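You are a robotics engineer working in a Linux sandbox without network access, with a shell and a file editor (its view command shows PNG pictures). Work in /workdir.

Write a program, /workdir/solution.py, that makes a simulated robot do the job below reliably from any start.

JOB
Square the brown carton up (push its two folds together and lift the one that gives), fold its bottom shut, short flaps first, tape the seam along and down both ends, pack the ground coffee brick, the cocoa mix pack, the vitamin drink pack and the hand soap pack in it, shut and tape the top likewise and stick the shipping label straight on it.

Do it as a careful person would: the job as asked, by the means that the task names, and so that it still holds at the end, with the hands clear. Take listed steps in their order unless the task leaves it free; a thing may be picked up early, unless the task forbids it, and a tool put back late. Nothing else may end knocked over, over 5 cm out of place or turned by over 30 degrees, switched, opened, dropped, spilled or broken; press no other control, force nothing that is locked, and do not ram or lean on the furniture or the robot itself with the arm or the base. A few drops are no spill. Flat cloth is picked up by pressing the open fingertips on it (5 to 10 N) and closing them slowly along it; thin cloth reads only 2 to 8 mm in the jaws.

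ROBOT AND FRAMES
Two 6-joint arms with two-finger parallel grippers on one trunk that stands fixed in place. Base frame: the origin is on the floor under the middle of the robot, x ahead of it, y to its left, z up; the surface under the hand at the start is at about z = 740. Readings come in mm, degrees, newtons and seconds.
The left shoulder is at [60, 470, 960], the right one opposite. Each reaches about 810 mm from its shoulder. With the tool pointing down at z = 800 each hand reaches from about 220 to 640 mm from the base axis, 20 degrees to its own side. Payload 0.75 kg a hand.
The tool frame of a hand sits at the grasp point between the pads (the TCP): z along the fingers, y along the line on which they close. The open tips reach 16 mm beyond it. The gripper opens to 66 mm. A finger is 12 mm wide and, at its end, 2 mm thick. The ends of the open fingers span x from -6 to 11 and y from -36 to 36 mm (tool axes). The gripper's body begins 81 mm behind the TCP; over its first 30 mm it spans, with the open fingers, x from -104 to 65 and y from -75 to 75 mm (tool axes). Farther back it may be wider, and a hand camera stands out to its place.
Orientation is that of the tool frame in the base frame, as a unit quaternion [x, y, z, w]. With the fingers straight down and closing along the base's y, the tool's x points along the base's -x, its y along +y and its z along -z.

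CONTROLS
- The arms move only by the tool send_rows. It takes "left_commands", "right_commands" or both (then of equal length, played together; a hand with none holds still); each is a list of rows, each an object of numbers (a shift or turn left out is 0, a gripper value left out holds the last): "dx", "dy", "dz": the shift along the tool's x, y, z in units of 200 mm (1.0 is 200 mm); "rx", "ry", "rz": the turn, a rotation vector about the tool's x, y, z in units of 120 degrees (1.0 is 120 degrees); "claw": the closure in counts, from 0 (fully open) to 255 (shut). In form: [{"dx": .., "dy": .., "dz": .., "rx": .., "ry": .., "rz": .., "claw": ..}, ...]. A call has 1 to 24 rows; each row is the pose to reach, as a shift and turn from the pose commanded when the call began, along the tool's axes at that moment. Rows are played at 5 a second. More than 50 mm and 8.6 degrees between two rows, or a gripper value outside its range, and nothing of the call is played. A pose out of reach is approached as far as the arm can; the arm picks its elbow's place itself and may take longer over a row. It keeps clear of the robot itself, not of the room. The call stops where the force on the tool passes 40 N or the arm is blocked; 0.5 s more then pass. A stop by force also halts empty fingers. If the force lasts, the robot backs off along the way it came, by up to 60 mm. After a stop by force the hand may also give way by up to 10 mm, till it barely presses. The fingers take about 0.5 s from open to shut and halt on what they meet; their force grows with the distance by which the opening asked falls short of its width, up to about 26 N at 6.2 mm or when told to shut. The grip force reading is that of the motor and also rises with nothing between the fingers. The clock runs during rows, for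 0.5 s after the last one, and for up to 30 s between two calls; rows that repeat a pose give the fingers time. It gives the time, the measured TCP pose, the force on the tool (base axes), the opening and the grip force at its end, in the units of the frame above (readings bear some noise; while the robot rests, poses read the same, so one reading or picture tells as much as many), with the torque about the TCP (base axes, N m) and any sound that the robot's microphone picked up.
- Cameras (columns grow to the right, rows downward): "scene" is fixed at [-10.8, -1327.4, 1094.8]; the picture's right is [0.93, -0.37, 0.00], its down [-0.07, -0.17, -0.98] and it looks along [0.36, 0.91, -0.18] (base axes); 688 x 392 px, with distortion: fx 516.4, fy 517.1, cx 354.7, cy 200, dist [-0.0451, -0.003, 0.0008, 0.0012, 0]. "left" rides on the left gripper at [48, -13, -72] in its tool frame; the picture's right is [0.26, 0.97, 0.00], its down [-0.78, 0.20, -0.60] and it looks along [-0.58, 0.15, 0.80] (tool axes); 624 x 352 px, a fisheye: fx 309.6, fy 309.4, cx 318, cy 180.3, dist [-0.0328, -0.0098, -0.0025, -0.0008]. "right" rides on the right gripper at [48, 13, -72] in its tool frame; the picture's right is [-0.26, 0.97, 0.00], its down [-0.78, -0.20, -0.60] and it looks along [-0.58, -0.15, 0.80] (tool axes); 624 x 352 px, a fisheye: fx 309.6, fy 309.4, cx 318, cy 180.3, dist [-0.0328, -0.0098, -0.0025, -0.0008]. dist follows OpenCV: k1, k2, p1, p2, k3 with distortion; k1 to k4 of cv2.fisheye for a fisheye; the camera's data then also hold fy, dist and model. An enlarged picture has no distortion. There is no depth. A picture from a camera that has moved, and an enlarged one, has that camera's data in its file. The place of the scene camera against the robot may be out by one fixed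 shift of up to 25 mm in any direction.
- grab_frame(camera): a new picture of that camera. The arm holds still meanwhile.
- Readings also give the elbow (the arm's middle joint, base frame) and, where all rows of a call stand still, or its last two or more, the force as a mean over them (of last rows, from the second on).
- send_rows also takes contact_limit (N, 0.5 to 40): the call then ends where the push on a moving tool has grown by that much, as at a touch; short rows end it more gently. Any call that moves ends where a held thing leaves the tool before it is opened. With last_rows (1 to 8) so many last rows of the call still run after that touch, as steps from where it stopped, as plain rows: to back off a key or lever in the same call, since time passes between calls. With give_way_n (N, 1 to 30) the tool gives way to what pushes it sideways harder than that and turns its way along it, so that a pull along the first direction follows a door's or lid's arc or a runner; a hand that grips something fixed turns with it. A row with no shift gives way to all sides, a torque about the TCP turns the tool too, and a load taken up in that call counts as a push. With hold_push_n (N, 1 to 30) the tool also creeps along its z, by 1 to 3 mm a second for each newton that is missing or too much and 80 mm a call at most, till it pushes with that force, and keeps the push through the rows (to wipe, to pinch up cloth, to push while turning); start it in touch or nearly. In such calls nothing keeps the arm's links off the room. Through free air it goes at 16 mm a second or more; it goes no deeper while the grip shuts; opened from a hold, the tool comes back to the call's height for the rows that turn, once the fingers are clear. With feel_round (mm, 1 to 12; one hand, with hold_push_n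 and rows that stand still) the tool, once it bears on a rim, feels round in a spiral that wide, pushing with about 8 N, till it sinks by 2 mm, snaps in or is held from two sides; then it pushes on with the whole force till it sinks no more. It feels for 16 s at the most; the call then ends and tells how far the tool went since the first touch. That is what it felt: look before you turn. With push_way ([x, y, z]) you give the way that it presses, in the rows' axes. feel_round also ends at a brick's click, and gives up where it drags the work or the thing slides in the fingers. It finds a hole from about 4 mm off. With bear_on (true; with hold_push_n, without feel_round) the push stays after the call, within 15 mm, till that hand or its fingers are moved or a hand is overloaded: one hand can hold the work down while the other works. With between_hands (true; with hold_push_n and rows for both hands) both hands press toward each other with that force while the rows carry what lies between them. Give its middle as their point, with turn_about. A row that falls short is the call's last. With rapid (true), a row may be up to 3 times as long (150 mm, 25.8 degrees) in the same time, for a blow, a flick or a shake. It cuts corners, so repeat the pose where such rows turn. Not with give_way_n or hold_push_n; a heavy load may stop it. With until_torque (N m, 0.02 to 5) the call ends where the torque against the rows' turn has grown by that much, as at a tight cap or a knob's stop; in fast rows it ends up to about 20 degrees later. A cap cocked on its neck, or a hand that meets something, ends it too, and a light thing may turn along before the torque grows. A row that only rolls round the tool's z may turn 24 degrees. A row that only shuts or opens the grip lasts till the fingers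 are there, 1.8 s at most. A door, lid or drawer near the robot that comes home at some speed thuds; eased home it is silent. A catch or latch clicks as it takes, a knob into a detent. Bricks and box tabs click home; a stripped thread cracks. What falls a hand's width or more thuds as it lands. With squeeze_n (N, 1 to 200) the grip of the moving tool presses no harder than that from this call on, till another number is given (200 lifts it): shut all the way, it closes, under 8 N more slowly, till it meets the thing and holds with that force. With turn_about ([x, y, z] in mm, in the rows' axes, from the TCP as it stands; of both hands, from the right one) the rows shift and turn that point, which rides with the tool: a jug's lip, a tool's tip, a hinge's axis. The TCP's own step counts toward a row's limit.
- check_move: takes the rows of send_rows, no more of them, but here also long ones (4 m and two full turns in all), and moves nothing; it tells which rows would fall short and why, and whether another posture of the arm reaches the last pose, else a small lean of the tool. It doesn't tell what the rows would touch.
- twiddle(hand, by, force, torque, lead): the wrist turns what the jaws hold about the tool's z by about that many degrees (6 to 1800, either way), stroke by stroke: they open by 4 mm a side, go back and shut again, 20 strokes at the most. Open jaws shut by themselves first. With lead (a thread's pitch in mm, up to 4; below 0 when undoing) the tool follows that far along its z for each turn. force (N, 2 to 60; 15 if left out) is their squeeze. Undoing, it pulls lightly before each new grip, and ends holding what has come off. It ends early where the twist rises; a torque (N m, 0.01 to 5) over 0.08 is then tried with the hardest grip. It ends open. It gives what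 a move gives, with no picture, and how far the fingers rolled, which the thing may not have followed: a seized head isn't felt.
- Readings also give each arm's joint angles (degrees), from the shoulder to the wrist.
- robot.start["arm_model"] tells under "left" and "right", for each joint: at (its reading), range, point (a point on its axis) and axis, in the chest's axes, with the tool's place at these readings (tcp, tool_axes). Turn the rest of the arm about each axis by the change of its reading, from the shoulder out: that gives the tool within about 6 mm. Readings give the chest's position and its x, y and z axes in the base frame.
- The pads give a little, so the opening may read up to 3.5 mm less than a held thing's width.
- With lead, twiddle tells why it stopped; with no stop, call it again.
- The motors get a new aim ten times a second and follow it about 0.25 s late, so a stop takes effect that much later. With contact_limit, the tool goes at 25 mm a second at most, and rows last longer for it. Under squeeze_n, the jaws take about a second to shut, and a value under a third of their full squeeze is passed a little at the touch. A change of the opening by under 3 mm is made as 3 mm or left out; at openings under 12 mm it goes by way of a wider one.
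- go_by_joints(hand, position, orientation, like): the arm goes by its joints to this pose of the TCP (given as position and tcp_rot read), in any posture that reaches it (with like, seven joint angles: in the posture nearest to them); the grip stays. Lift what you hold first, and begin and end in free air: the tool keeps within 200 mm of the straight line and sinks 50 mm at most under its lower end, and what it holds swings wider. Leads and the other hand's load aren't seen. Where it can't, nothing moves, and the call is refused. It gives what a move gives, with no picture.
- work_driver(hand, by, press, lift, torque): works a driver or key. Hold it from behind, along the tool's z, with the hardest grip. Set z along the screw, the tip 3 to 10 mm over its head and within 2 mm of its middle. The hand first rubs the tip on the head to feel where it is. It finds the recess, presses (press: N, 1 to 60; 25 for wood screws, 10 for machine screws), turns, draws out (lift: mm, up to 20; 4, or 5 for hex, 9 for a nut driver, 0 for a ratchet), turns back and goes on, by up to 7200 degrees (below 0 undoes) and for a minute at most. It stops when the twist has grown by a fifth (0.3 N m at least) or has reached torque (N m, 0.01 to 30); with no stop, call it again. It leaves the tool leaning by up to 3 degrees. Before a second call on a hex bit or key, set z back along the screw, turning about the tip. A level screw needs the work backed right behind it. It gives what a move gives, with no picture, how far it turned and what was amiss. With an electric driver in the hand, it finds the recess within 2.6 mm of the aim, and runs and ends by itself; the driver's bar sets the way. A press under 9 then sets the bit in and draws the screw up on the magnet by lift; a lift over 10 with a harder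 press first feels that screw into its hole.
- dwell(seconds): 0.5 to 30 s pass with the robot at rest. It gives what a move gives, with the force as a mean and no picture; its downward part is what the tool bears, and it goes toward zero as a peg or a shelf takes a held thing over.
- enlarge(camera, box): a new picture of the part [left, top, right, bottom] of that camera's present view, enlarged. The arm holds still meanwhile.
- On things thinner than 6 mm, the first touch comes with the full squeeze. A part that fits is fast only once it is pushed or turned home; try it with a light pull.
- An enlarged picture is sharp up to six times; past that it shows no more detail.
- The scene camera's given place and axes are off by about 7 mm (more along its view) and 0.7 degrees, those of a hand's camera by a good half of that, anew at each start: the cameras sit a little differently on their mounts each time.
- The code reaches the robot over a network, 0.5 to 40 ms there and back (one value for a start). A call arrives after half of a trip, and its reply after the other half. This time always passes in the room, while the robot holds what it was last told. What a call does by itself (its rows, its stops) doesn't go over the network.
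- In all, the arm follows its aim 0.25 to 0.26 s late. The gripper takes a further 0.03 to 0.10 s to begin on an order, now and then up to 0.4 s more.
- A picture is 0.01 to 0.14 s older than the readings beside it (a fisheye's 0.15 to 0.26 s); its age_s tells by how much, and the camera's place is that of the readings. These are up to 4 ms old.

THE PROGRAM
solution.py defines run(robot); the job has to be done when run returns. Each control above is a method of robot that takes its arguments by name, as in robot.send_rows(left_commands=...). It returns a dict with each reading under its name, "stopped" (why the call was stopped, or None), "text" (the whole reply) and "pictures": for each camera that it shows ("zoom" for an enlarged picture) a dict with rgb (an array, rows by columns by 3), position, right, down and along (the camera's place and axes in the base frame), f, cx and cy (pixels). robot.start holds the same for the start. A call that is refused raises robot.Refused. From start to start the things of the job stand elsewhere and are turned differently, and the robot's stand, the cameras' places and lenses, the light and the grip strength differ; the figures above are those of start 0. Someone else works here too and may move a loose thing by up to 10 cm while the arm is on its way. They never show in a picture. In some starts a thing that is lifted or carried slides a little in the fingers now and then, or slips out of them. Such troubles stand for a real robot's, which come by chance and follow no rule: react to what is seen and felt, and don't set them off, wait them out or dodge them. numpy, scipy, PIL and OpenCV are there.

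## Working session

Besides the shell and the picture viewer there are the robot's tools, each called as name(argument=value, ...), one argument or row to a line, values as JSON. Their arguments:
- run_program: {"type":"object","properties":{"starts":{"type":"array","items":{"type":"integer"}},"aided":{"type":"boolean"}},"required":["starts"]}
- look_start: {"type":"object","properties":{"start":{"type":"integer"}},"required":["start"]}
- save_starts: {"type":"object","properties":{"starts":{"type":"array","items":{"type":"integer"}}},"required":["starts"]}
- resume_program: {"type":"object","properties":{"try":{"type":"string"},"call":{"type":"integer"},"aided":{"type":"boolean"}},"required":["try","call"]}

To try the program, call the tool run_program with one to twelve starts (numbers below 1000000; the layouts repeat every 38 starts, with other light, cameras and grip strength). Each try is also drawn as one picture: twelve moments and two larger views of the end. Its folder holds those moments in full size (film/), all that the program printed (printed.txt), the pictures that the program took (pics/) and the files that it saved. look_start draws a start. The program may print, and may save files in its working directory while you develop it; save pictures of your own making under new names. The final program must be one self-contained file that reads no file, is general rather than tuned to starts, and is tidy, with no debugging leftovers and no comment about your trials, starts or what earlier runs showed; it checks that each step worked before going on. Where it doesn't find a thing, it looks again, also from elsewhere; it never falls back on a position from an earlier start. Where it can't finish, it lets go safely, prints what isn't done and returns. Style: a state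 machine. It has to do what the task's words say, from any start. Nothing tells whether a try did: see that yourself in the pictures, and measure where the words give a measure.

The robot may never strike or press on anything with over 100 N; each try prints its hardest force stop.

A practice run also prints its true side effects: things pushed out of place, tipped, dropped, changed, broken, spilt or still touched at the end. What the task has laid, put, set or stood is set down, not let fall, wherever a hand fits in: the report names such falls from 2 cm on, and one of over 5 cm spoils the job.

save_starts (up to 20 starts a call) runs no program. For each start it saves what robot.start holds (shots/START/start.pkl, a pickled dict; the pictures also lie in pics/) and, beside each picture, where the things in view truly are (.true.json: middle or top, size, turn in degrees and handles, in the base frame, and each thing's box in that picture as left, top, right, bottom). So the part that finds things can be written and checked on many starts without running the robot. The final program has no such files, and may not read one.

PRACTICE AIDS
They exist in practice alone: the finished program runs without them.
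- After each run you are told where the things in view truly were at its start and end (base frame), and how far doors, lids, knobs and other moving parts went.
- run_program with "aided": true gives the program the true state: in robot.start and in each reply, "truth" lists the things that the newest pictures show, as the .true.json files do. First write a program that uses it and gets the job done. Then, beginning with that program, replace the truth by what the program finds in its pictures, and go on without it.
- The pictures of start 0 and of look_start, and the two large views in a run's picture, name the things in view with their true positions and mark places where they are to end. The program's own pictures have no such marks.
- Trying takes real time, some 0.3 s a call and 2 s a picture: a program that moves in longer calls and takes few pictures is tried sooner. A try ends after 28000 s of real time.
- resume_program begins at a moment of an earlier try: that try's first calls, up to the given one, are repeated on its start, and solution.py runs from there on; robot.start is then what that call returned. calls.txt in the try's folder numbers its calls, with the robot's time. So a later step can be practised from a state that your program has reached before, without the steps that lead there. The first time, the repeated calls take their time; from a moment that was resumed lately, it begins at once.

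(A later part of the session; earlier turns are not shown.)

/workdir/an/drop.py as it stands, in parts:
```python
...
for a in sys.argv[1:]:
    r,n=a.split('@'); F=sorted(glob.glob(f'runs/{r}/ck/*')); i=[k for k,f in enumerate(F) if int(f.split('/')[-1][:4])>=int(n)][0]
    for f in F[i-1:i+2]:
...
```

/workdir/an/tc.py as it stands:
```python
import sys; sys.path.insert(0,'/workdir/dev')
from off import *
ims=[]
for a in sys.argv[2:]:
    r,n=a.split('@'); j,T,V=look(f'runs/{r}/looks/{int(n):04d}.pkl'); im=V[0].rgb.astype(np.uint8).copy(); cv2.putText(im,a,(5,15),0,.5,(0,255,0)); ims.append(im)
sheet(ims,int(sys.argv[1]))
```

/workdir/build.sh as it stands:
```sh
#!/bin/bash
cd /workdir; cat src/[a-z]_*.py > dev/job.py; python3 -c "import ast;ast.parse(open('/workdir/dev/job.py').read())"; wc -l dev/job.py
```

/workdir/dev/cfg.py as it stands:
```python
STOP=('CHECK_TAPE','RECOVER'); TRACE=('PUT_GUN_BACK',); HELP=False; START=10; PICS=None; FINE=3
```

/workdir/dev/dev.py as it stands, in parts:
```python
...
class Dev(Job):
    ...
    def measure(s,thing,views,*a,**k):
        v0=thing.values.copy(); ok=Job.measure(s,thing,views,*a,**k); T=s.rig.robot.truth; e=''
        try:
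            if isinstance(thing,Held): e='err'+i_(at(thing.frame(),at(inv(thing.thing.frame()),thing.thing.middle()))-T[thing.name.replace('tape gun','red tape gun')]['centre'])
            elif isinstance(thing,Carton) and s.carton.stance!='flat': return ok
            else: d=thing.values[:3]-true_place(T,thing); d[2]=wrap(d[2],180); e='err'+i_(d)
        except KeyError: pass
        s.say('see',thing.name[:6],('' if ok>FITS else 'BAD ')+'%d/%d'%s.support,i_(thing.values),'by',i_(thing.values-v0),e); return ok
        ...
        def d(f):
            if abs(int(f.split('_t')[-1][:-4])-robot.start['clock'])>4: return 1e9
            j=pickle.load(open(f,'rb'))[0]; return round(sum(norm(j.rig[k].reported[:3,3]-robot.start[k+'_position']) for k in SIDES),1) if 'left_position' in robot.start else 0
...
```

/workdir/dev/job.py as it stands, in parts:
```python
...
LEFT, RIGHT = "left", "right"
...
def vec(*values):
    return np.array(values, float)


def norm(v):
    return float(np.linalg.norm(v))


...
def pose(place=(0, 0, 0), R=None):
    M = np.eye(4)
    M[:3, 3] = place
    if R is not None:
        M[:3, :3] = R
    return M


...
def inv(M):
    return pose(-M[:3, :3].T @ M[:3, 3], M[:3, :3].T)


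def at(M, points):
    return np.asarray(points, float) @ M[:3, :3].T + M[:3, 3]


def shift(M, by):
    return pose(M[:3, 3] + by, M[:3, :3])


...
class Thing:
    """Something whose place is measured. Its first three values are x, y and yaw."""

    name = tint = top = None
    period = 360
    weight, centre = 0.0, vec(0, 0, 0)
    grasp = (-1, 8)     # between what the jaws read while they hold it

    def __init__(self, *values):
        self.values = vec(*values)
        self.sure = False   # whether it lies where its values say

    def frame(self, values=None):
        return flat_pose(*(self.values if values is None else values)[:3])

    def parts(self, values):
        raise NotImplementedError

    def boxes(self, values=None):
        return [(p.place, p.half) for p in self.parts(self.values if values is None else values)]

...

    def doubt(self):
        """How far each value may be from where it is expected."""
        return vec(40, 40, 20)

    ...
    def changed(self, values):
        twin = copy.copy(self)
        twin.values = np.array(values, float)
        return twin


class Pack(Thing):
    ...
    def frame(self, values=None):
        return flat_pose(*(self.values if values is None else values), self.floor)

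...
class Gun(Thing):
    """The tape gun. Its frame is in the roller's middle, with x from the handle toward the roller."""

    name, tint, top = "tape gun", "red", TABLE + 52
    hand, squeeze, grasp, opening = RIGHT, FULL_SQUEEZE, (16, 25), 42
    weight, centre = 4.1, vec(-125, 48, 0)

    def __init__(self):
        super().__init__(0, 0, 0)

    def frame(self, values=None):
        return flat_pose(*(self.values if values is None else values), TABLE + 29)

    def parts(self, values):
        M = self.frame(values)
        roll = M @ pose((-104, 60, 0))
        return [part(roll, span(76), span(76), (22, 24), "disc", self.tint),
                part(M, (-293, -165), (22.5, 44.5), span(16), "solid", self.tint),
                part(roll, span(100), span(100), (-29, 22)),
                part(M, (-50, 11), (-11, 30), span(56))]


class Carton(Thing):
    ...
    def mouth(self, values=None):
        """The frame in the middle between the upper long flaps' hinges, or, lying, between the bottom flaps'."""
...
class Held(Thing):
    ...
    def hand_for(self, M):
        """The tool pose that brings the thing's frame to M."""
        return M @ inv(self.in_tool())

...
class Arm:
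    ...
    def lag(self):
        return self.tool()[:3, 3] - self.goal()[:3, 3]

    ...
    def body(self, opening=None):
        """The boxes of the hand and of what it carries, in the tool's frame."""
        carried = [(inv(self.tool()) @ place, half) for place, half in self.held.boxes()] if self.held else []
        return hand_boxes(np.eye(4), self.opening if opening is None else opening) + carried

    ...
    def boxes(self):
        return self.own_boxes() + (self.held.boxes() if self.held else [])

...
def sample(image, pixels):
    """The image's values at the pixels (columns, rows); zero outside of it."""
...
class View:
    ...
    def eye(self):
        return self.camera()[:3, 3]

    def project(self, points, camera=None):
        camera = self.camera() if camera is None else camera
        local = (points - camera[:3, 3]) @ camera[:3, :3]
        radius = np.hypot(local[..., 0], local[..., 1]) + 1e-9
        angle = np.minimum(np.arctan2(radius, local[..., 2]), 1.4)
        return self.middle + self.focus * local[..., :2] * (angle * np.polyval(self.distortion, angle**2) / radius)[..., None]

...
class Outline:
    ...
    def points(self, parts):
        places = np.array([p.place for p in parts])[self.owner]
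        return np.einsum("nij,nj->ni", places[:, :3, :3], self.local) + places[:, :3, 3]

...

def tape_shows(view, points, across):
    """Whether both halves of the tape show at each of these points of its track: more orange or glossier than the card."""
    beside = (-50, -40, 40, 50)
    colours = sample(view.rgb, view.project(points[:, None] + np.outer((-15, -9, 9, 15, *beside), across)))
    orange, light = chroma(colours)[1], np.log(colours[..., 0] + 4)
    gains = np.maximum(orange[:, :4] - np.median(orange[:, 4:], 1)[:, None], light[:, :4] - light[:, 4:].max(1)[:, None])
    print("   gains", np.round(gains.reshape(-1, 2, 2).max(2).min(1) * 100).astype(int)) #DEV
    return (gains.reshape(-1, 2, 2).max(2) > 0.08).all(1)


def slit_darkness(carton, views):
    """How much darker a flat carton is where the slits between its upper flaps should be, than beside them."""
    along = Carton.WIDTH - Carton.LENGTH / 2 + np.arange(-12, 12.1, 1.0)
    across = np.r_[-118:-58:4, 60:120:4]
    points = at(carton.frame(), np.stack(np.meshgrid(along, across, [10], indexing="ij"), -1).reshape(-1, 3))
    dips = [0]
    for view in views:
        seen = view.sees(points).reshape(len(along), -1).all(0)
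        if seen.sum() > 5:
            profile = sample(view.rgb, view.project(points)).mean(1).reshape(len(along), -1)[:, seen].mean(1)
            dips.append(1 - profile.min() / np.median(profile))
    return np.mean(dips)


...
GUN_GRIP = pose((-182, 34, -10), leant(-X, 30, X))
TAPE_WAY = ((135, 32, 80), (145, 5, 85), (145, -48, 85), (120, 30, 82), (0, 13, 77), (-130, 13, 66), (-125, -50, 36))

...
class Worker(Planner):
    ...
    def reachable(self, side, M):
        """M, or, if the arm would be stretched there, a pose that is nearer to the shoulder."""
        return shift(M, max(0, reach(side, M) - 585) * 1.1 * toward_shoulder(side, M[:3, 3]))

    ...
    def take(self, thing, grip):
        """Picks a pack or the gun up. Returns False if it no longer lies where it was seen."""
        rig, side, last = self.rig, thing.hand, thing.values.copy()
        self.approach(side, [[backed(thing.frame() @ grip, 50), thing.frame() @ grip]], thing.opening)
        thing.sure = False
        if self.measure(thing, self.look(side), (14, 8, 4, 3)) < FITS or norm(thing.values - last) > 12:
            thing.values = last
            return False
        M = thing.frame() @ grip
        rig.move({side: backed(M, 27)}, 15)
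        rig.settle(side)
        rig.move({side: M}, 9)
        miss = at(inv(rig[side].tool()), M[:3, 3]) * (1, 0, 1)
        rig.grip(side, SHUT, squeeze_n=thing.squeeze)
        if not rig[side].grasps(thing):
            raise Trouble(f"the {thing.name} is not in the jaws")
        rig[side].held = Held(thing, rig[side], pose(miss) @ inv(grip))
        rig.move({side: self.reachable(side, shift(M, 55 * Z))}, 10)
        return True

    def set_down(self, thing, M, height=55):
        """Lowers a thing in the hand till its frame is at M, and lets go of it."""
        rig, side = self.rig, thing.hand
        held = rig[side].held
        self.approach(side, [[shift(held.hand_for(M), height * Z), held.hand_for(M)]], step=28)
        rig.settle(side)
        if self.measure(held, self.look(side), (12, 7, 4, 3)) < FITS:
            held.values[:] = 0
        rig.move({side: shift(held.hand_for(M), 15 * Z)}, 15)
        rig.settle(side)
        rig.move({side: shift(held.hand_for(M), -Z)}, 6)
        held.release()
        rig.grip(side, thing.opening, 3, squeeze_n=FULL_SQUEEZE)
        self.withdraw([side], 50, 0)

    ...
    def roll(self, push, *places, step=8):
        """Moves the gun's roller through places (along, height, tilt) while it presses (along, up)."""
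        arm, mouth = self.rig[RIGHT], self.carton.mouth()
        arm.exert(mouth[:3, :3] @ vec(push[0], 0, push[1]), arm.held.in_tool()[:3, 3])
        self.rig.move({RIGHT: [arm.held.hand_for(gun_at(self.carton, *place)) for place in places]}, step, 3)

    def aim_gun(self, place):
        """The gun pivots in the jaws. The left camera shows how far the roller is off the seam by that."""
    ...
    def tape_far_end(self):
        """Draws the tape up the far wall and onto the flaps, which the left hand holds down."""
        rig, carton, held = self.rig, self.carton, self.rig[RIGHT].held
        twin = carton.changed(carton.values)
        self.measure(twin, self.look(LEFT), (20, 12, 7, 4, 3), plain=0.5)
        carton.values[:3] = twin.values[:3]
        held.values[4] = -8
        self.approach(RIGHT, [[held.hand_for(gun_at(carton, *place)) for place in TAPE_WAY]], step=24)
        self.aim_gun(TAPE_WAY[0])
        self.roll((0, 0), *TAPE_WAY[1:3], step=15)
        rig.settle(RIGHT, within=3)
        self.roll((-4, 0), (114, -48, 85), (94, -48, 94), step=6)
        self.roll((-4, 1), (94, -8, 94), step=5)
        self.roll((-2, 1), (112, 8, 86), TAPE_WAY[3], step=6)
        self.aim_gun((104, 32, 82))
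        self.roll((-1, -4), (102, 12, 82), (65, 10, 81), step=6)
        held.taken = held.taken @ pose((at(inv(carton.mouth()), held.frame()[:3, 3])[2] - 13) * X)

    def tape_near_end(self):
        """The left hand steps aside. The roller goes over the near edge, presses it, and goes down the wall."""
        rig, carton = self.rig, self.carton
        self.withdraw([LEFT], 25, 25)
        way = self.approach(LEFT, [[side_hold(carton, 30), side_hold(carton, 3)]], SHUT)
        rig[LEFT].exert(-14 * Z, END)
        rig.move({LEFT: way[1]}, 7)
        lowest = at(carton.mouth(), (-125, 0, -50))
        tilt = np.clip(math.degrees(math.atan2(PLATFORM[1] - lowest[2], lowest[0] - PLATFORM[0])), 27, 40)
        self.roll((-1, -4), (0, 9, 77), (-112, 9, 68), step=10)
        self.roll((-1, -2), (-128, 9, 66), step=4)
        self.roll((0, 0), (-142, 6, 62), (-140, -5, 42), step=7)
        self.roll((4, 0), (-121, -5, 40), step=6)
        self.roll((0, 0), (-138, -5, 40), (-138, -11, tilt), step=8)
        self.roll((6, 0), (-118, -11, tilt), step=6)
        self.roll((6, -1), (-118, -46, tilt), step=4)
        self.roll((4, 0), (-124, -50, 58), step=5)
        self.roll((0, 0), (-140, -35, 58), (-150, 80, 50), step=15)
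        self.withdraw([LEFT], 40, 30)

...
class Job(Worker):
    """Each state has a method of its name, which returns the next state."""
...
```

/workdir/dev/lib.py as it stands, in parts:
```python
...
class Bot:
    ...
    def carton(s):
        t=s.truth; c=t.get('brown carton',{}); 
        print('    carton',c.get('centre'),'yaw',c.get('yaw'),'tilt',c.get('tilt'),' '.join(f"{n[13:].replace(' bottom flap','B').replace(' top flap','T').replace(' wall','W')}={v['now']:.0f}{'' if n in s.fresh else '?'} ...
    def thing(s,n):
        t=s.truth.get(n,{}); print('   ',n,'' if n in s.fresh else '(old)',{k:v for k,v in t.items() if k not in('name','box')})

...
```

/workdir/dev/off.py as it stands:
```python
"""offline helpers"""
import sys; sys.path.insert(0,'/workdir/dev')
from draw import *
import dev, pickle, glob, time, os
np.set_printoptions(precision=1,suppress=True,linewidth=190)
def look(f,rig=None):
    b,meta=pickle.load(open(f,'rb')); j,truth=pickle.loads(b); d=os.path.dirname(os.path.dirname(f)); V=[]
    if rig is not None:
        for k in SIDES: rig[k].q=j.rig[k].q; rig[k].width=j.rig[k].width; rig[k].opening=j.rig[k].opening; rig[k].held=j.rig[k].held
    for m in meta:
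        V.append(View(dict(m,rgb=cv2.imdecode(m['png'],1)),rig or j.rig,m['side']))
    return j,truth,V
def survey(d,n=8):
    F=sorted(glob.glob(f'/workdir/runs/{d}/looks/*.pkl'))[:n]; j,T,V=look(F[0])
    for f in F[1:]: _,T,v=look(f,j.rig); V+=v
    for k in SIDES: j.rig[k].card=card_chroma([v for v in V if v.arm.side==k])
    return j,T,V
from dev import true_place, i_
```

```bash
cd /workdir; python3 - <<'P'
import sys; sys.path.insert(0,'an'); from sub import *
sub('b','''    grasp = (-1, 8)     # between what the jaws read while they hold it
''','''    grasp = (-1, 8)     # between what the jaws read while they hold it
    pivot = 0           # by how much its weight may turn it in the jaws
    hover = 55          # how high it is lifted off the table
''')
sub('b','''    weight, centre = 4.1, vec(-125, 48, 0)
''','''    weight, centre, pivot, hover = 4.1, vec(-125, 48, 0), -22, 115
''')
sub('b','''    def doubt(self):
        return vec(8, 2, 8, 3, 10, 3)
''','''    def swept_boxes(self):
        """Its boxes as it is held, and as it may come to hang."""
        return self.boxes() + self.boxes(np.r_[self.values[:4], self.thing.pivot, self.values[5]])

    def doubt(self):
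        return vec(8, 2, 8, 3, 10, 3)
''')
sub('c','for place, half in self.held.boxes()] if self.held else []','for place, half in self.held.swept_boxes()] if self.held else []')
sub('h','shift(M, 55 * Z))}, 10)','shift(M, thing.hover * Z))}, 10)')
sub('h','def set_down(self, thing, M, height=55):','def set_down(self, thing, M):')
sub('h','[[shift(held.hand_for(M), height * Z), held.hand_for(M)]]','[[self.reachable(side, shift(held.hand_for(M), thing.hover * Z)), held.hand_for(M)]]')
P
./build.sh; echo "STOP=('CHECK_TAPE','RECOVER'); TRACE=('PUT_GUN_BACK',); HELP=False; START=10; PICS=None" > dev/cfg.py; grep -n "see tape\|PUT_GUN\|left the" runs/096_start*/out.txt | cut -c1-130 | head -60
```

```text
2588 dev/job.py
runs/096_start1/out.txt:2:  39 see tape g 43/62 [661,-615,360] by [5,9,5] err[-1,1,0]
runs/096_start1/out.txt:13:   ! 84 stopped in row 5 (left hand): the held thing left the tool; the commanded pose is now the measu
runs/096_start1/out.txt:14:MAKE_ROOM: stopped in row 5 (left hand): the held thing left the tool; the commanded pose is now the me
runs/096_start10/out.txt:2:  39 see tape g 46/68 [601,-569,28] by [1,5,3] err[-3,-3,0]
runs/096_start10/out.txt:59:  282 see tape g 52/70 [601,-569,28] by [1,9,3] err[-3,-2,0]
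runs/096_start10/out.txt:60:  285 see tape g 75/85 [601,-570,28] by [0,-1,0] err[-3,-3,0]
runs/096_start10/out.txt:71:326 t=577 PUT_GUN_BACK
runs/096_start10/out.txt:72:   ! 329 stopped in row 13 (right hand): the held thing left the tool; the commanded pose is now the m
runs/096_start10/out.txt:73:PUT_GUN_BACK: stopped in row 13 (right hand): the held thing left the tool; the commanded pose is now 
runs/096_start10/out.txt:75:336 t=604 PUT_GUN_BACK
runs/096_start10/out.txt:76:  339 see tape g 54/71 [600,-571,32] by [0,6,2] err[-3,-3,-1]
runs/096_start10/out.txt:88:  373 see tape g 54/73 [601,-572,32] by [2,6,2] err[-2,-4,-1]
runs/096_start10/out.txt:89:  376 see tape g 71/92 [601,-574,32] by [0,-2,0] err[-2,-5,-1]
runs/096_start10/out.txt:99:412 t=736 PUT_GUN_BACK
runs/096_start10/out.txt:100:  417 see tape g BAD 9/26 [3,-1,-1,0,-4,0] by [3,-1,-1,0,-4,0] err[13,-6,9]
runs/096_start10/out.txt:101:  425 see tape g 59/73 [602,-571,32] by [-1,5,2] err[-3,-4,-1]
runs/096_start10/out.txt:113:  459 see tape g 54/73 [602,-572,32] by [2,6,2] err[-3,-4,-1]
runs/096_start10/out.txt:114:  462 see tape g 73/83 [602,-574,32] by [0,-2,0] err[-3,-6,-1]
runs/096_start10/out.txt:124:503 t=890 PUT_GUN_BACK
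runs/096_start10/out.txt:125:  509 see tape g BAD 10/25 [2,-1,1,0,-3,0] by [2,-1,1,0,-3,0] err[13,-6,10]
runs/096_start10/out.txt:126:  517 see tape g 56/73 [603,-570,32] by [0,3,2] err[-3,-2,0]
runs/096_start10/out.txt:138:  551 see tape g 54/73 [604,-570,32] by [3,5,2] err[-3,-2,0]
runs/096_start10/out.txt:139:  554 see tape g 74/84 [604,-571,32] by [0,0,0] err[-3,-3,0]
runs/096_start10/out.txt:148:592 t=1043 PUT_GUN_BACK
runs/096_start10/out.txt:149:  598 see tape g BAD 10/29 [1,-2,-1,0,-7,1] by [1,-2,-1,0,-7,1] err[13,-6,7]
runs/096_start10/out.txt:150:  606 see tape g 58/73 [604,-570,31] by [2,2,1] err[-2,-3,-1]
runs/096_start11/out.txt:2:  39 see tape g 70/75 [569,-610,348] by [4,7,3] err[-12,-5,0]
runs/096_start11/out.txt:52:  236 see tape g 67/73 [569,-611,348] by [4,6,3] err[-11,-6,0]
runs/096_start11/out.txt:55:244 t=441 PUT_GUN_BACK
runs/096_start11/out.txt:56:  248 see tape g 72/80 [569,-611,348] by [3,7,3] err[-12,-5,0]
runs/096_start11/out.txt:65:  279 see tape g 70/75 [569,-612,347] by [3,5,2] err[-12,-6,-1]
runs/096_start11/out.txt:68:287 t=526 PUT_GUN_BACK
runs/096_start11/out.txt:69:  291 see tape g 72/80 [569,-610,348] by [4,8,3] err[-11,-5,0]
runs/096_start11/out.txt:78:  322 see tape g 71/75 [568,-611,347] by [5,6,2] err[-12,-6,-1]
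runs/096_start11/out.txt:81:330 t=612 PUT_GUN_BACK
runs/096_start11/out.txt:82:  333 see tape g 70/75 [569,-610,348] by [4,7,3] err[-11,-5,0]
runs/096_start11/out.txt:91:  364 see tape g 70/75 [568,-611,347] by [5,6,2] err[-12,-6,-1]
runs/096_start11/out.txt:94:372 t=696 PUT_GUN_BACK
runs/096_start11/out.txt:95:  375 see tape g 69/75 [569,-610,347] by [4,7,2] err[-11,-5,-1]
runs/096_start11/out.txt:104:  406 see tape g 71/75 [569,-611,347] by [3,6,2] err[-12,-6,-1]
runs/096_start12/out.txt:2:  39 see tape g 57/68 [638,-501,10] by [-1,-1,0] err[0,1,0]
runs/096_start12/out.txt:9:   ! 65 stopped in row 6 (left hand): the held thing left the tool; the commanded pose is now the measu
runs/096_start12/out.txt:10:MAKE_ROOM: stopped in row 6 (left hand): the held thing left the tool; the commanded pose is now the m
runs/096_start12/out.txt:62:  281 see tape g 61/68 [638,-500,10] by [-1,-2,0] err[0,1,0]
runs/096_start12/out.txt:63:  284 see tape g 72/93 [639,-502,10] by [1,-2,0] err[2,-1,0]
runs/096_start12/out.txt:74:328 t=568 PUT_GUN_BACK
runs/096_start12/out.txt:75:   ! 330 stopped in row 4 (right hand): the held thing left the tool; the commanded pose is now the me
runs/096_start12/out.txt:76:PUT_GUN_BACK: stopped in row 4 (right hand): the held thing left the tool; the commanded pose is now t
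runs/096_start12/out.txt:78:338 t=590 PUT_GUN_BACK
runs/096_start12/out.txt:79:  341 see tape g 54/65 [672,-486,19] by [0,9,4] err[0,1,0]
runs/096_start12/out.txt:80:  344 see tape g 72/97 [674,-487,18] by [2,-1,0] err[2,0,-1]
runs/096_start12/out.txt:81:348 t=605 PUT_GUN_BACK
runs/096_start12/out.txt:82:  352 see tape g 25/31 [1,1,1,0,0,-2] by [1,1,1,0,0,-2] err[15,4,-1]
runs/096_start12/out.txt:83:  360 see tape g 59/67 [636,-505,8] by [-2,-7,-2] err[0,1,0]
runs/096_start12/out.txt:137:  650 see tape g 62/69 [637,-506,8] by [-1,-9,-2] err[1,0,0]
runs/096_start12/out.txt:138:  653 see tape g 72/97 [638,-507,7] by [1,-2,-1] err[2,-1,-1]
runs/096_start12/out.txt:152:696 t=1225 PUT_GUN_BACK
runs/096_start12/out.txt:153:  701 see tape g BAD 7/27 [2,0,2,-1,-7,0] by [2,0,2,-1,-7,0] err[8,10,0]
runs/096_start12/out.txt:154:  709 see tape g 63/69 [636,-504,8] by [-1,-8,-2] err[0,1,0]
runs/096_start2/out.txt:2:  39 see tape g 28/41 [520,-783,352] by [9,12,7] err[-2,1,-1]
```

resume_program(
  try="096_start10",
  call=326,
  aided=true,
)

```text
start 10: the program ran to its end; ended at 603 s after 15 calls; force stops 0; side effects: none; picture: runs/101_start10/film.png
truly, at the start (base frame, mm): ground coffee brick middle [343.0, -39.0, 760.0], turned 64.0 degrees; brown carton inside top [456.0, -205.0, 818.0], turned -92.0 degrees; cocoa mix pack middle [369.0, 133.0, 758.0], turned -84.0 degrees; vitamin drink pack middle [469.0, 3.0, 755.0], turned 89.0 degrees; hand soap pack middle [564.0, 131.0, 755.0], turned 123.0 degrees; shipping label middle [563.0, -12.0, 815.0], turned -85.0 degrees; brown carton left bottom flap middle [417.0, -169.0, 748.0], turned to 0.0 degrees (shut 90.0, open 0.0); brown carton front bottom flap middle [412.0, -204.0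, 742.0], turned to 0.0 degrees (shut 90.0, open 0.0); brown carton back bottom flap middle [407.0, -354.0, 751.0], turned to 0.0 degrees (shut 90.0, open 0.0); brown carton left wall middle [502.0, -172.0, 748.0], turned to 2.0 degrees (shut 90.0, open 0.0); brown carton back wall middle [496.0, -357.0, 751.0], turned to 178.0 degrees (shut 90.0, open 0.0); brown carton left top flap middle [587.0, -175.0, 748.0], turned to 0.0 degrees (shut 90.0, open 0.0); brown carton front top flap middle [590.0, -210.0, 742.0], turned to 0.0 degrees (shut 90.0, open 0.0); brown carton back top flap middle [585.0, -360.0, 751.0], turned to 0.0 degrees (shut 90.0, open 0.0); label feeder middle [589.0, -10.0, 777.0], turned -85.0 degrees
truly, at the end (base frame, mm): brown carton middle [379.0, 5.0, 866.0], turned 162.0 degrees; ground coffee brick middle [317.0, 242.0, 760.0], turned 151.0 degrees; brown carton inside top [355.0, -68.0, 911.0], turned 162.0 degrees; cocoa mix pack middle [542.0, 290.0, 758.0], turned 1.0 degrees; vitamin drink pack middle [499.0, 198.0, 755.0], turned -179.0 degrees; hand soap pack middle [407.0, 287.0, 755.0], turned -179.0 degrees; shipping label middle [563.0, -12.0, 815.0], turned -85.0 degrees; red tape gun middle [449.0, -594.0, 769.0], turned 30.0 degrees
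truly, parts that move: brown carton left bottom flap turns from 90 (shut) to 0 (open) degrees: 0 at the start, 0 to 90 on the way, 90 at the end; brown carton front bottom flap turns from 90 (shut) to 0 (open) degrees: 0 at the start, 0 to 90.3 on the way, 90.3 at the end; brown carton back bottom flap turns from 90 (shut) to 0 (open) degrees: 0 at the start, 0 to 90.1 on the way, 90.1 at the end; brown carton left wall turns from 90 (shut) to 0 (open) degrees: 2 at the start, 2 to 87.4 on the way, 87.4 at the end; brown carton back wall turns from 90 (shut) to 0 (open) degrees: 178 at the start, 92.6 to 178 on the way, 92.6 at the end; brown carton left top flap turns from 90 (shut) to 0 (open) degrees: 0 at the start, 0 to 0 on the way, 0 at the end; brown carton front top flap turns from 90 (shut) to 0 (open) degrees: 0 at the start, 0 to 0 on the way, 0 at the end; brown carton back top flap turns from 90 (shut) to 0 (open) degrees: 0 at the start, 0 to 0 on the way, 0 at the end
```

```bash
cd /workdir; cut -c1-150 runs/101_start10/out.txt; python3 an/tc.py 2 096_start5@332 096_start5@335; grep -n "gains" runs/096_start5/out.txt | head
```

```text
0.6 from /workdir/runs/100_start10/ck/0326_PUT_GUN_BACK_t577.pkl
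326 t=577 PUT_GUN_BACK
  327 roller gun z 1135 tilt 87 pivot 18 along 51 depth 8 y -10 -4 w 23.5 g [6,3,7] True
  328 roller gun z 965 tilt 50 pivot 18 along 47 depth 13 y -12 2 w 22.1 g [-1,-4,9] True
  329 roller gun z 874 tilt 18 pivot 19 along 46 depth 14 y -16 -0 w 22.1 g [-5,0,9] True
  330 roller gun z 872 tilt 18 pivot 18 along 45 depth 14 y -18 -1 w 21.8 g [-5,0,9] True
  332 see tape g 13/27 [2,-2,6,-1,-10,1] by [2,-2,6,-1,-10,1] err[16,-2,-3]
  333 roller gun z 787 tilt 7 pivot 17 along 45 depth 13 y -18 -0 w 21.8 g [-6,0,8] True
  334 roller gun z 786 tilt 7 pivot 17 along 46 depth 13 y -18 0 w 21.8 g [-6,0,8] True
  335 roller gun z 785 tilt 6 pivot 15 along 46 depth 13 y -18 0 w 21.8 g [-6,0,8] True
  336 roller gun z 772 tilt 1 pivot 10 along 46 depth 11 y -18 -0 w 21.8 g [-6,0,8] True
  337 r[247,-501,-170] lag[2,-3,-2] F[0,0,1] w42  T[379,5,866] yaw 162 tilt 90 bB90 bT5 fB90 fT-2 lB90 lW87 rB90
  338 r[223,-522,-133] lag[-1,0,-4] F[2,-1,-3] w42  T[379,5,866] yaw 162 tilt 90 bB90 bT5 fB90 fT-2 lB90 lW87 rB90
  339 r[229,-479,-21] lag[-1,-3,-3] F[3,0,-2] w66  T[379,5,866] yaw 162 tilt 90 bB90 bT5 fB90 fT-2 lB90 lW87 rB90
  341 see tape g 54/73 [593,-567,30] by [2,-1,0] err[-4,0,0]
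341 t=603 CHECK_TAPE
72:   gains [34 50 52]
73:   gains [21 21 20]
74:   gains [ 0  0  1 15 26 33 37 39 41 42 41 40]
75:   gains [ 7  6  7 16 24 29 30 28 28 26 24 24]
97:   gains [48 51 50]
98:   gains [22 20 20]
99:   gains [ 1  0  3 17 29 34 39 40 40 40 39 38]
100:   gains [ 4  3  8 17 25 28 30 29 27 25 24 23]
```

View /workdir/pics/s.png

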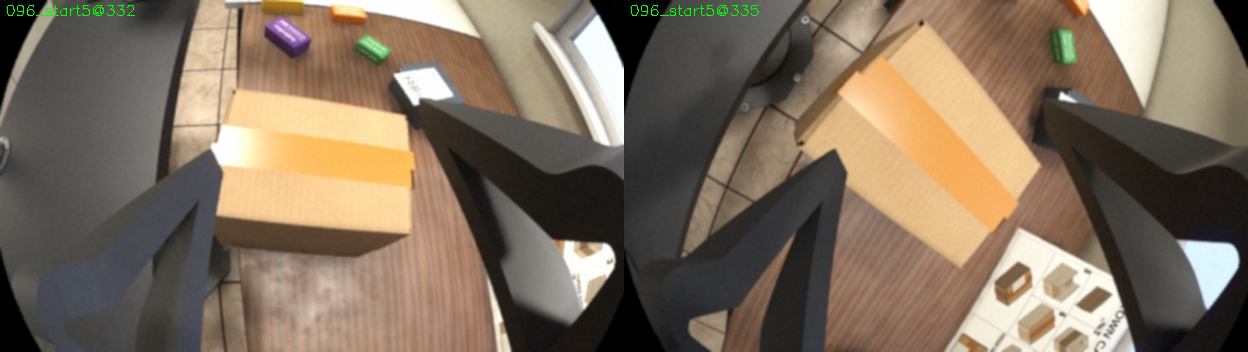

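```bash
cd /workdir; cat > an/tp3.py <<'P'
import sys; sys.path.insert(0,'/workdir/dev')
from off import *
for a in sys.argv[1:]:
    r,n=a.split('@'); j,T,V=look(f'runs/{r}/looks/{int(n):04d}.pkl'); c=j.carton; tw=c.changed(c.values); Job.measure(j,tw,V,plain=0.15)
    P=at(tw.mouth(),[(x,0,2) for x in range(-99,100,18)]); col=sample(V[0].rgb,V[0].project(P[:,None]+np.outer((-15,-9,9,15,-50,-40,40,50),c.mouth()[:3,1])))
    L=np.log(col+4); d=L[:,:4].mean(1)-np.median(L[:,4:],1)
    print(a); print((100*d.T).round().astype(int))
P
python3 an/tp3.py 096_start5@332 096_start5@335
```

```text
096_start5@332
[[ 18   0   1   1   1   0   0   0   0   0   0   0]
 [ 34  17   5  -5 -10 -12 -12 -13 -14 -16 -14 -15]
 [ 59  32   4 -21 -37 -46 -50 -53 -56 -59 -58 -57]]
096_start5@335
[[  7   7   7   5   5   4   4   4   3   3   4   5]
 [  0  -1  -3  -7  -9 -12 -12 -12 -12 -13 -11 -11]
 [ -8 -10 -16 -29 -37 -44 -43 -41 -40 -38 -35 -34]]
```

```bash
cd /workdir; python3 - <<'P'
import sys; sys.path.insert(0,'an'); from sub import *
cut('d','def tape_shows','def slit_darkness','''def tape_shows(view, points, across):
    """Whether both halves of the tape show at each of these points of its track: in another colour than the card, or glossy."""
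    gains = []
    for side in (-1, 1):
        logs = np.log(4 + sample(view.rgb, view.project(points[:, None] + side * np.outer((9, 15, 38, 44, 50), across))))
        change = logs[:, :2] - np.median(logs[:, 2:], 1, keepdims=True)
        shade = np.minimum(change.mean(2, keepdims=True), 0)
        gains.append(np.linalg.norm(change - shade, axis=2).max(1))
    print("   gains", np.round(np.min(gains, 0) * 100).astype(int)) #DEV
    return np.min(gains, 0) > 0.09


''')
P
./build.sh; cat > an/tp3.py <<'P'
import sys; sys.path.insert(0,'/workdir/dev')
from off import *
import io, contextlib
for r in sys.argv[1:]:
    cks=sorted(glob.glob(f'runs/{r}/ck/*'))
    for a,b in zip(cks,cks[1:]):
        if 'CHECK_TAPE' not in a: continue
        n0,n1=(int(x.split('/')[-1][:4]) for x in (a,b)); o=''
        for f in sorted(glob.glob(f'runs/{r}/looks/*')):
            if not n0<int(f[-8:-4])<=n1: continue
            j,T,V=look(f); c=j.carton; e=at(inv(c.mouth()),V[0].eye())
            if norm(e)>340: continue
            tr=[(114,0,z) for z in (-10,-27,-43)] if e[0]>40 and e[2]<230 else [(-114,0,z) for z in (-10,-27,-43)] if e[0]<-70 and e[2]<255 else [(x,0,2) for x in range(-99,100,18)]
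            tw=c.changed(c.values); Job.measure(j,tw,V,plain=0.15); s=io.StringIO()
            with contextlib.redirect_stdout(s): tape_shows(V[0],at(tw.mouth(),tr),c.mouth()[:3,1])
            o+=('F' if tr[0][0]==114 else 'N' if tr[0][0]==-114 else 'S')+s.getvalue().strip()[5:].replace('  ',' ')+' '
        print(r,n0,o)
P
python3 an/tp3.py 096_start5 096_start9 096_start10 096_start3 096_start2
```

```text
2590 dev/job.py
096_start5 317 S [ 7 13 14 28 37 43 47 51 51 52 52 52] S [22 28 29 31 33 35 35 34 33 31 27 25] F [37 53 55] N [27 25 24] S [50 34 3 14 25 31 35 38 40 41 38 40] N [19 24 20] 
096_start5 410 S [13 9 20 29 39 43 44 28 10 2 2 6] S [26 31 33 35 34 36 34 20 5 3 3 1] F [51 54 52] N [28 26 25] S [52 31 5 16 28 32 37 39 39 39 36 38] N [21 23 21] 
096_start9 310 S [24 27 30 33 38 40 39 38 35 34 33 1] F [3 1 1] F [2 1 2] N [45 41 43] S [39 13 11 21 28 31 32 31 32 31 30 4] 
096_start9 401 S [24 27 30 34 37 40 40 40 38 36 35 3] F [5 2 1] F [2 1 1] N [44 41 45] S [46 12 12 22 29 32 33 32 32 31 31 5] 
096_start9 492 S [10 9 9 10 22 34 42 47 49 51 51 3] S [23 25 30 33 37 41 39 40 37 37 36 3] F [3 1 2] F [2 2 0] N [40 41 41] S [40 14 10 20 28 32 33 32 31 30 30 3] 
096_start9 587 S [ 9 10 8 12 21 32 41 45 48 50 50 51] S [24 26 29 33 37 39 39 39 37 36 34 35] F [5 2 1] F [6 2 1] N [42 42 42] S [51 12 10 21 28 32 33 32 31 30 31 30] 
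096_start9 910 F [ 7 2 14] F [8 5 9] N [2 1 1] S [54 51 47 44 37 30 21 15 11 5 7 2] 
096_start9 1003 F [ 5 2 44] F [ 7 6 31] S [30 16 20 30 33 33 34 34 35 33 33 31] 
096_start9 1059 F [ 3 2 48] F [ 5 2 36] N [53 52 48] S [20 16 18 27 31 33 33 31 32 31 30 29] 
096_start9 1150 F [ 5 1 44] F [ 3 1 32] S [ 2 22 18 28 33 34 34 34 34 34 33 32] 
096_start10 339 S [21 31 39 43 45 48 46 45 42 36 30 1] F [ 1 0 23] F [ 2 2 57] S [41 44 49 48 42 40 37 34 32 29 26 5] 
096_start10 425 S [16 28 37 40 43 46 45 45 39 34 29 3] F [ 1 1 28] F [ 1 1 56] S [42 46 53 48 41 39 37 34 31 28 26 3] 
096_start10 517 S [20 31 39 41 44 46 44 42 40 32 29 2] F [ 0 0 34] F [ 2 1 56] S [40 45 51 47 41 40 39 39 35 34 32 4] 
096_start10 606 S [21 25 31 35 41 47 49 52 54 54 55 3] S [21 32 39 43 46 48 46 44 40 35 30 1] F [ 1 1 40] F [ 1 1 55] S [40 44 48 48 41 40 38 34 31 29 27 4] 
096_start3 337 S [16 14 23 32 41 48 51 55 56 60 59 59] S [27 36 41 43 47 49 48 48 46 42 41 40] F [34 24 33] N [33 30 32] S [21 25 29 34 39 39 38 35 34 34 33 32] 
096_start3 662 F [54 53 50] N [33 30 25] S [22 22 27 33 35 36 35 34 33 33 31 31] 
096_start2 359 S [29 36 40 42 45 46 43 41 37 33 28 24] F [25 27 35] N [52 48 51] S [32 32 36 39 40 38 35 31 28 25 19 18] 
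```

```bash
cd /workdir; cut -c1-130 runs/098_start9/out.txt | head -60; for s in 3 12 10 2; do ls runs/096_start$s/ck | grep -i "TAPE_SEAM\|FETCH_GUN" | tr '\n' ' '; echo; done; grep -h "grip_force" runs/096_start3/calls.txt | head -2
```

```text
0.4 from /workdir/runs/097_start9/ck/0260_TAPE_SEAM_t477.pkl
260 t=477 TAPE_SEAM
  263 roller [351,-60,281] true [374,-67,275] tilt 28 lag [198,-256,45] w21.8 box [2,1,1,66]
  264 roller [162,11,95] true [172,38,95] tilt 85 lag [59,-37,56] w21.8 box [2,1,1,66]
  265 roller [133,3,37] true [132,31,32] tilt 80 lag [-1,1,5] w21.8 box [2,1,1,66]
  266 roller [133,3,37] true [134,31,32] tilt 79 lag [-1,1,5] w21.8 box [2,1,1,66]
  267 roller [133,1,31] true [131,29,26] tilt 80 lag [-1,1,-1] w21.8 box [2,1,1,66]
   aim -29.0
  270 roller [135,-1,31] true [134,1,25] tilt 80 lag [0,-1,-1] w21.8 box [2,1,1,66]
   aim 0.0
  273 roller [144,-4,-51] true [144,-3,-57] tilt 85 lag [0,-2,-3] w21.8 box [2,1,1,66]
  274 roller [146,-1,-49] true [145,0,-55] tilt 84 lag [1,-1,-1] w21.8 box [2,1,1,66]
  275 roller [97,-2,-48] true [125,-2,-60] tilt 84 lag [0,-2,1] w24.4 box [2,1,1,66]
   ! 276 heard: rip, rip
  276 roller [95,0,-6] true [125,0,-19] tilt 84 lag [0,-1,2] w24.8 box [2,1,1,66]
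  277 roller [111,8,31] true [112,7,21] tilt 83 lag [-5,6,1] w21.8 box [2,1,1,66]
  278 roller [104,3,31] true [105,1,20] tilt 81 lag [1,3,-1] w21.8 box [2,1,1,66]
  279 roller [104,0,31] true [105,-4,19] tilt 81 lag [-2,0,-1] w21.4 box [2,1,1,66]
   aim -1.0
   ! 282 heard: rip, rip
  282 roller [68,1,27] true [71,-8,13] tilt 78 lag [-3,-3,17] w21.8 box [2,1,1,66]
0265_FETCH_GUN_t469.pkl 0282_TAPE_SEAM_t491.pkl 0594_FETCH_GUN_t1052.pkl 0610_TAPE_SEAM_t1074.pkl 
0272_FETCH_GUN_t469.pkl 0289_TAPE_SEAM_t492.pkl 0641_FETCH_GUN_t1124.pkl 0658_TAPE_SEAM_t1147.pkl 
0273_FETCH_GUN_t484.pkl 0289_TAPE_SEAM_t506.pkl 0364_FETCH_GUN_t649.pkl 0380_TAPE_SEAM_t670.pkl 0450_FETCH_GUN_t799.pkl 0469_TAPE_SEAM_t822.pkl 0542_FETCH_GUN_t953.pkl 0559_TAPE_SEAM_t974.pkl 
0289_FETCH_GUN_t523.pkl 0306_TAPE_SEAM_t546.pkl 
```

```bash
cd /workdir; python3 - <<'P'
import sys; sys.path.insert(0,'an'); from sub import *
cut('h','        self.roll((-2, 1), (112, 8, 86), TAPE_WAY[3], step=6)','    def tape_near_end','''        self.roll((-2, 1), (112, 8, 86), TAPE_WAY[3], step=6)
        self.aim_gun((104, 36, 82))
        self.land_gun(103, 82)
        self.roll((-1, -4), (102, 11, 82), (65, 10, 81), step=6)
        self.note_roller_on_top()

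    def note_roller_on_top(self):
        """The gun creeps along the jaws. Where its roller bears on the flaps, the hand's height tells how far."""
        held = self.rig[RIGHT].held
        held.taken = held.taken @ pose((at(inv(self.carton.mouth()), held.frame()[:3, 3])[2] - ROLLER) * X)

    def land_gun(self, along, tilt):
        """Lowers the roller in steps till it bears on the flaps."""
        arm = self.rig[RIGHT]
        free = arm.lag()[2]
        for height in range(30, 5, -6):
            self.roll((0, 0), (along, height, tilt))
            if arm.lag()[2] > free + 4:
                return self.note_roller_on_top()

''')
sub('e','TAPE_WAY = ((135, 32, 80), (145, 5, 85), (145, -48, 85), (120, 30, 82),','ROLLER = 13     # how high the roller\'s middle is over the carton\'s mouth while it rolls on the flaps\nTAPE_WAY = ((135, 32, 80), (145, 5, 85), (145, -48, 85), (120, 35, 82),')
P
./build.sh; echo "STOP=('TURN_OVER','RECOVER','FETCH_GUN'); TRACE=('TAPE_SEAM',); HELP=False; START=10; PICS=None" > dev/cfg.py
```

```text
2606 dev/job.py
```

resume_program(
  try="096_start10",
  call=273,
  aided=true,
)

```text
start 10: the program ran to its end; ended at 598 s after 63 calls; force stops 0; side effects: none; picture: runs/102_start10/film.png
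truly, at the start (base frame, mm): ground coffee brick middle [343.0, -39.0, 760.0], turned 64.0 degrees; brown carton inside top [456.0, -205.0, 818.0], turned -92.0 degrees; cocoa mix pack middle [369.0, 133.0, 758.0], turned -84.0 degrees; vitamin drink pack middle [469.0, 3.0, 755.0], turned 89.0 degrees; hand soap pack middle [564.0, 131.0, 755.0], turned 123.0 degrees; shipping label middle [563.0, -12.0, 815.0], turned -85.0 degrees; brown carton left bottom flap middle [417.0, -169.0, 748.0], turned to 0.0 degrees (shut 90.0, open 0.0); brown carton front bottom flap middle [412.0, -204.0, 742.0], turned to 0.0 degrees (shut 90.0, open 0.0); brown carton back bottom flap middle [407.0, -354.0, 751.0], turned to 0.0 degrees (shut 90.0, open 0.0); brown carton left wall middle [502.0, -172.0, 748.0], turned to 2.0 degrees (shut 90.0, open 0.0); brown carton back wall middle [496.0, -357.0, 751.0], turned to 178.0 degrees (shut 90.0, open 0.0); brown carton left top flap middle [587.0, -175.0, 748.0], turned to 0.0 degrees (shut 90.0, open 0.0); brown carton front top flap middle [590.0, -210.0, 742.0], turned to 0.0 degrees (shut 90.0, open 0.0); brown carton back top flap middle [585.0, -360.0, 751.0], turned to 0.0 degrees (shut 90.0, open 0.0); label feeder middle [589.0, -10.0, 777.0], turned -85.0 degrees
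truly, at the end (base frame, mm): brown carton middle [380.0, 5.0, 866.0], turned 162.0 degrees; ground coffee brick middle [317.0, 242.0, 760.0], turned 151.0 degrees; brown carton inside top [356.0, -68.0, 911.0], turned 162.0 degrees; cocoa mix pack middle [542.0, 290.0, 758.0], turned 1.0 degrees; vitamin drink pack middle [499.0, 198.0, 755.0], turned -179.0 degrees; hand soap pack middle [407.0, 287.0, 755.0], turned -179.0 degrees; shipping label middle [563.0, -12.0, 815.0], turned -85.0 degrees; red tape gun middle [473.0, -652.0, 769.0], turned 58.0 degrees
truly, parts that move: brown carton left bottom flap turns from 90 (shut) to 0 (open) degrees: 0 at the start, 0 to 132.4 on the way, 90 at the end; brown carton front bottom flap turns from 90 (shut) to 0 (open) degrees: 0 at the start, -44.9 to 90.3 on the way, 90.3 at the end; brown carton back bottom flap turns from 90 (shut) to 0 (open) degrees: 0 at the start, -41.2 to 90.7 on the way, 90.1 at the end; brown carton left wall turns from 90 (shut) to 0 (open) degrees: 2 at the start, 2 to 135 on the way, 87.4 at the end; brown carton back wall turns from 90 (shut) to 0 (open) degrees: 178 at the start, 45 to 178 on the way, 92.6 at the end; brown carton left top flap turns from 90 (shut) to 0 (open) degrees: 0 at the start, 0 to 0 on the way, 0 at the end; brown carton front top flap turns from 90 (shut) to 0 (open) degrees: 0 at the start, -6.5 to 2.5 on the way, -1.6 at the end; brown carton back top flap turns from 90 (shut) to 0 (open) degrees: 0 at the start, 0 to 5 on the way, 5 at the end
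```

```bash
cd /workdir; cut -c1-130 $(ls -d runs/* | tail -1)/out.txt | grep -v " r\[\| l\["
```

```text
0.5 from /workdir/runs/096_start10/ck/0273_FETCH_GUN_t484.pkl
273 t=484 FETCH_GUN
  279 insp 0.68 uptur [350,-74,-18,87,90,90,90,90] err [0,-4,0,0,0,0,0,0] 
  282 see tape g 55/70 [601,-569,28] by [1,10,3] err[-3,-2,0]
  285 see tape g 73/85 [601,-570,28] by [0,-2,0] err[-3,-4,0]
289 t=508 TAPE_SEAM
  292 roller [210,-99,30] true [234,-92,14] tilt 120 lag [172,-245,-110] w21.8 box [-3,2,0,66]
  293 roller [135,2,55] true [136,31,53] tilt 81 lag [0,3,23] w21.8 box [-3,2,0,66]
  294 roller [133,2,30] true [135,30,29] tilt 80 lag [-2,2,-2] w21.8 box [-3,2,0,66]
  295 roller [133,2,31] true [135,30,29] tilt 80 lag [-2,2,-1] w21.8 box [-3,2,0,66]
  296 roller [134,0,31] true [137,29,30] tilt 80 lag [-1,0,-1] w21.8 box [-3,2,0,66]
   aim -27.0
  299 roller [137,1,35] true [139,5,33] tilt 80 lag [1,-1,3] w21.8 box [-3,2,0,66]
  300 roller [135,-1,33] true [137,3,31] tilt 80 lag [0,-1,1] w21.8 box [-3,2,0,66]
   aim -1.0
  303 roller [146,-1,-40] true [149,2,-42] tilt 85 lag [1,-1,8] w21.8 box [-3,2,0,66]
  304 roller [145,-2,-52] true [148,0,-55] tilt 85 lag [1,0,-4] w21.8 box [-3,2,0,66]
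  305 roller [143,2,-51] true [145,5,-53] tilt 86 lag [-1,1,-3] w21.8 box [-3,2,0,66]
  306 roller [146,-1,-49] true [148,3,-51] tilt 85 lag [1,0,-1] w21.8 box [-3,2,0,66]
  307 roller [104,-3,-48] true [126,-2,-56] tilt 86 lag [6,-3,1] w23.5 box [-3,2,0,66]
   ! 308 heard: rip, rip
  308 roller [104,-4,-8] true [127,-2,-16] tilt 86 lag [7,-3,1] w23.8 box [-3,2,0,66]
  309 roller [111,4,34] true [114,6,29] tilt 83 lag [-5,4,-2] w21.8 box [-3,2,0,66]
  310 roller [106,0,33] true [108,3,28] tilt 82 lag [1,1,-3] w21.8 box [-3,2,0,66]
  311 roller [104,0,36] true [109,2,31] tilt 81 lag [0,0,0] w21.8 box [-3,2,0,66]
   aim -1.0
  314 roller [102,0,30] true [104,3,25] tilt 82 lag [0,0,0] w21.8 box [-3,2,0,66]
  315 roller [104,-1,25] true [106,-1,20] tilt 82 lag [1,-1,1] w21.8 box [-2,3,0,66]
  316 roller [104,-1,17] true [105,1,12] tilt 82 lag [1,0,-1] w21.8 box [-2,3,0,66]
  317 roller [104,1,17] true [106,4,12] tilt 82 lag [0,0,5] w21.8 box [-2,3,0,66]
   ! 318 heard: rip
  318 roller [61,-1,13] true [62,1,13] tilt 81 lag [-3,-1,3] w21.8 box [-2,3,0,66]
   ! 323 heard: rip, rip, rip, rip
  323 roller [-120,1,7] true [-118,2,8] tilt 69 lag [-3,0,-2] w21.8 box [-2,1,0,66]
  324 roller [-134,-1,7] true [-133,1,7] tilt 67 lag [-2,0,-1] w21.8 box [-2,1,0,66]
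  325 roller [-139,0,-3] true [-138,2,0] tilt 42 lag [1,0,2] w21.8 box [-2,1,0,66]
  326 roller [-117,0,6] true [-120,-1,6] tilt 40 lag [1,-2,8] w22.1 box [-2,1,0,66]
  327 roller [-138,0,-8] true [-142,0,-11] tilt 29 lag [0,0,3] w22.1 box [-2,1,0,66]
   ! 328 heard: rip
  328 roller [-111,-4,-5] true [-125,-6,-19] tilt 32 lag [5,-1,2] w23.5 box [-1,2,0,66]
   ! 329 heard: rip
  329 roller [-109,-5,-42] true [-127,-6,-58] tilt 33 lag [7,-2,1] w23.5 box [-1,2,0,66]
   ! 330 heard: snap
  330 roller [-110,-1,-44] true [-133,-4,-49] tilt 62 lag [6,0,2] w23.5 box [-1,2,0,66]
  331 roller [-149,-1,82] true [-172,-3,74] tilt 57 lag [1,-1,2] w23.5 box [-1,2,0,66]
333 t=584 PUT_GUN_BACK
   ! 336 stopped in row 11 (right hand): the held thing left the tool; the commanded pose is now the measured one
PUT_GUN_BACK: stopped in row 11 (right hand): the held thing left the tool; the commanded pose is now the measured one
336 t=598 RECOVER
```

```bash
cd /workdir; tail -5 runs/102_start10/calls.txt | cut -c1-250; cat an/drop.py | head -30; ls runs/102_start10 runs/102_start10/film
```

```text
332 581.1 s send_rows
333 584.1 s send_rows
334 589.8 s send_rows
335 595.1 s send_rows
336 597.7 s send_rows
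import sys; sys.path.insert(0,'/workdir/dev')
from off import *
for a in sys.argv[1:]:
    r,n=a.split('@'); F=sorted(glob.glob(f'runs/{r}/ck/*')); i=[k for k,f in enumerate(F) if int(f.split('/')[-1][:4])>=int(n)][0]
    for f in F[i-1:i+2]:
        j,T=dev.load_ck(f); a=j.rig[RIGHT]; t=T['red tape gun']; M=a.tool()
        print(f[5:],'w',a.width,'tcp',i_(M[:3,3]),'z',np.round(M[:3,2],1),'gun',i_(t['centre']),'yaw',t['yaw'],'tilt',t['tilt'],'in tool: c',i_(at(inv(M),t['centre'])),'h',i_(at(inv(M),t['handles'][0])), 'held' if a.held else '', i_(a.held.values) if a.held else '')
print('nominal',i_(at(inv(GUN_GRIP),[-142,51,0])),i_(at(inv(GUN_GRIP),[-235,34,0])))
runs/102_start10:
calls.txt
ck
film
film.png
looks
out.txt
pics
printed.txt
solution.py

runs/102_start10/film:
00_0s.png
01_28s.png
02_74s.png
03_106s.png
04_133s.png
05_171s.png
06_203s.png
07_253s.png
08_317s.png
09_392s.png
10_491s.png
11_598s.png
```

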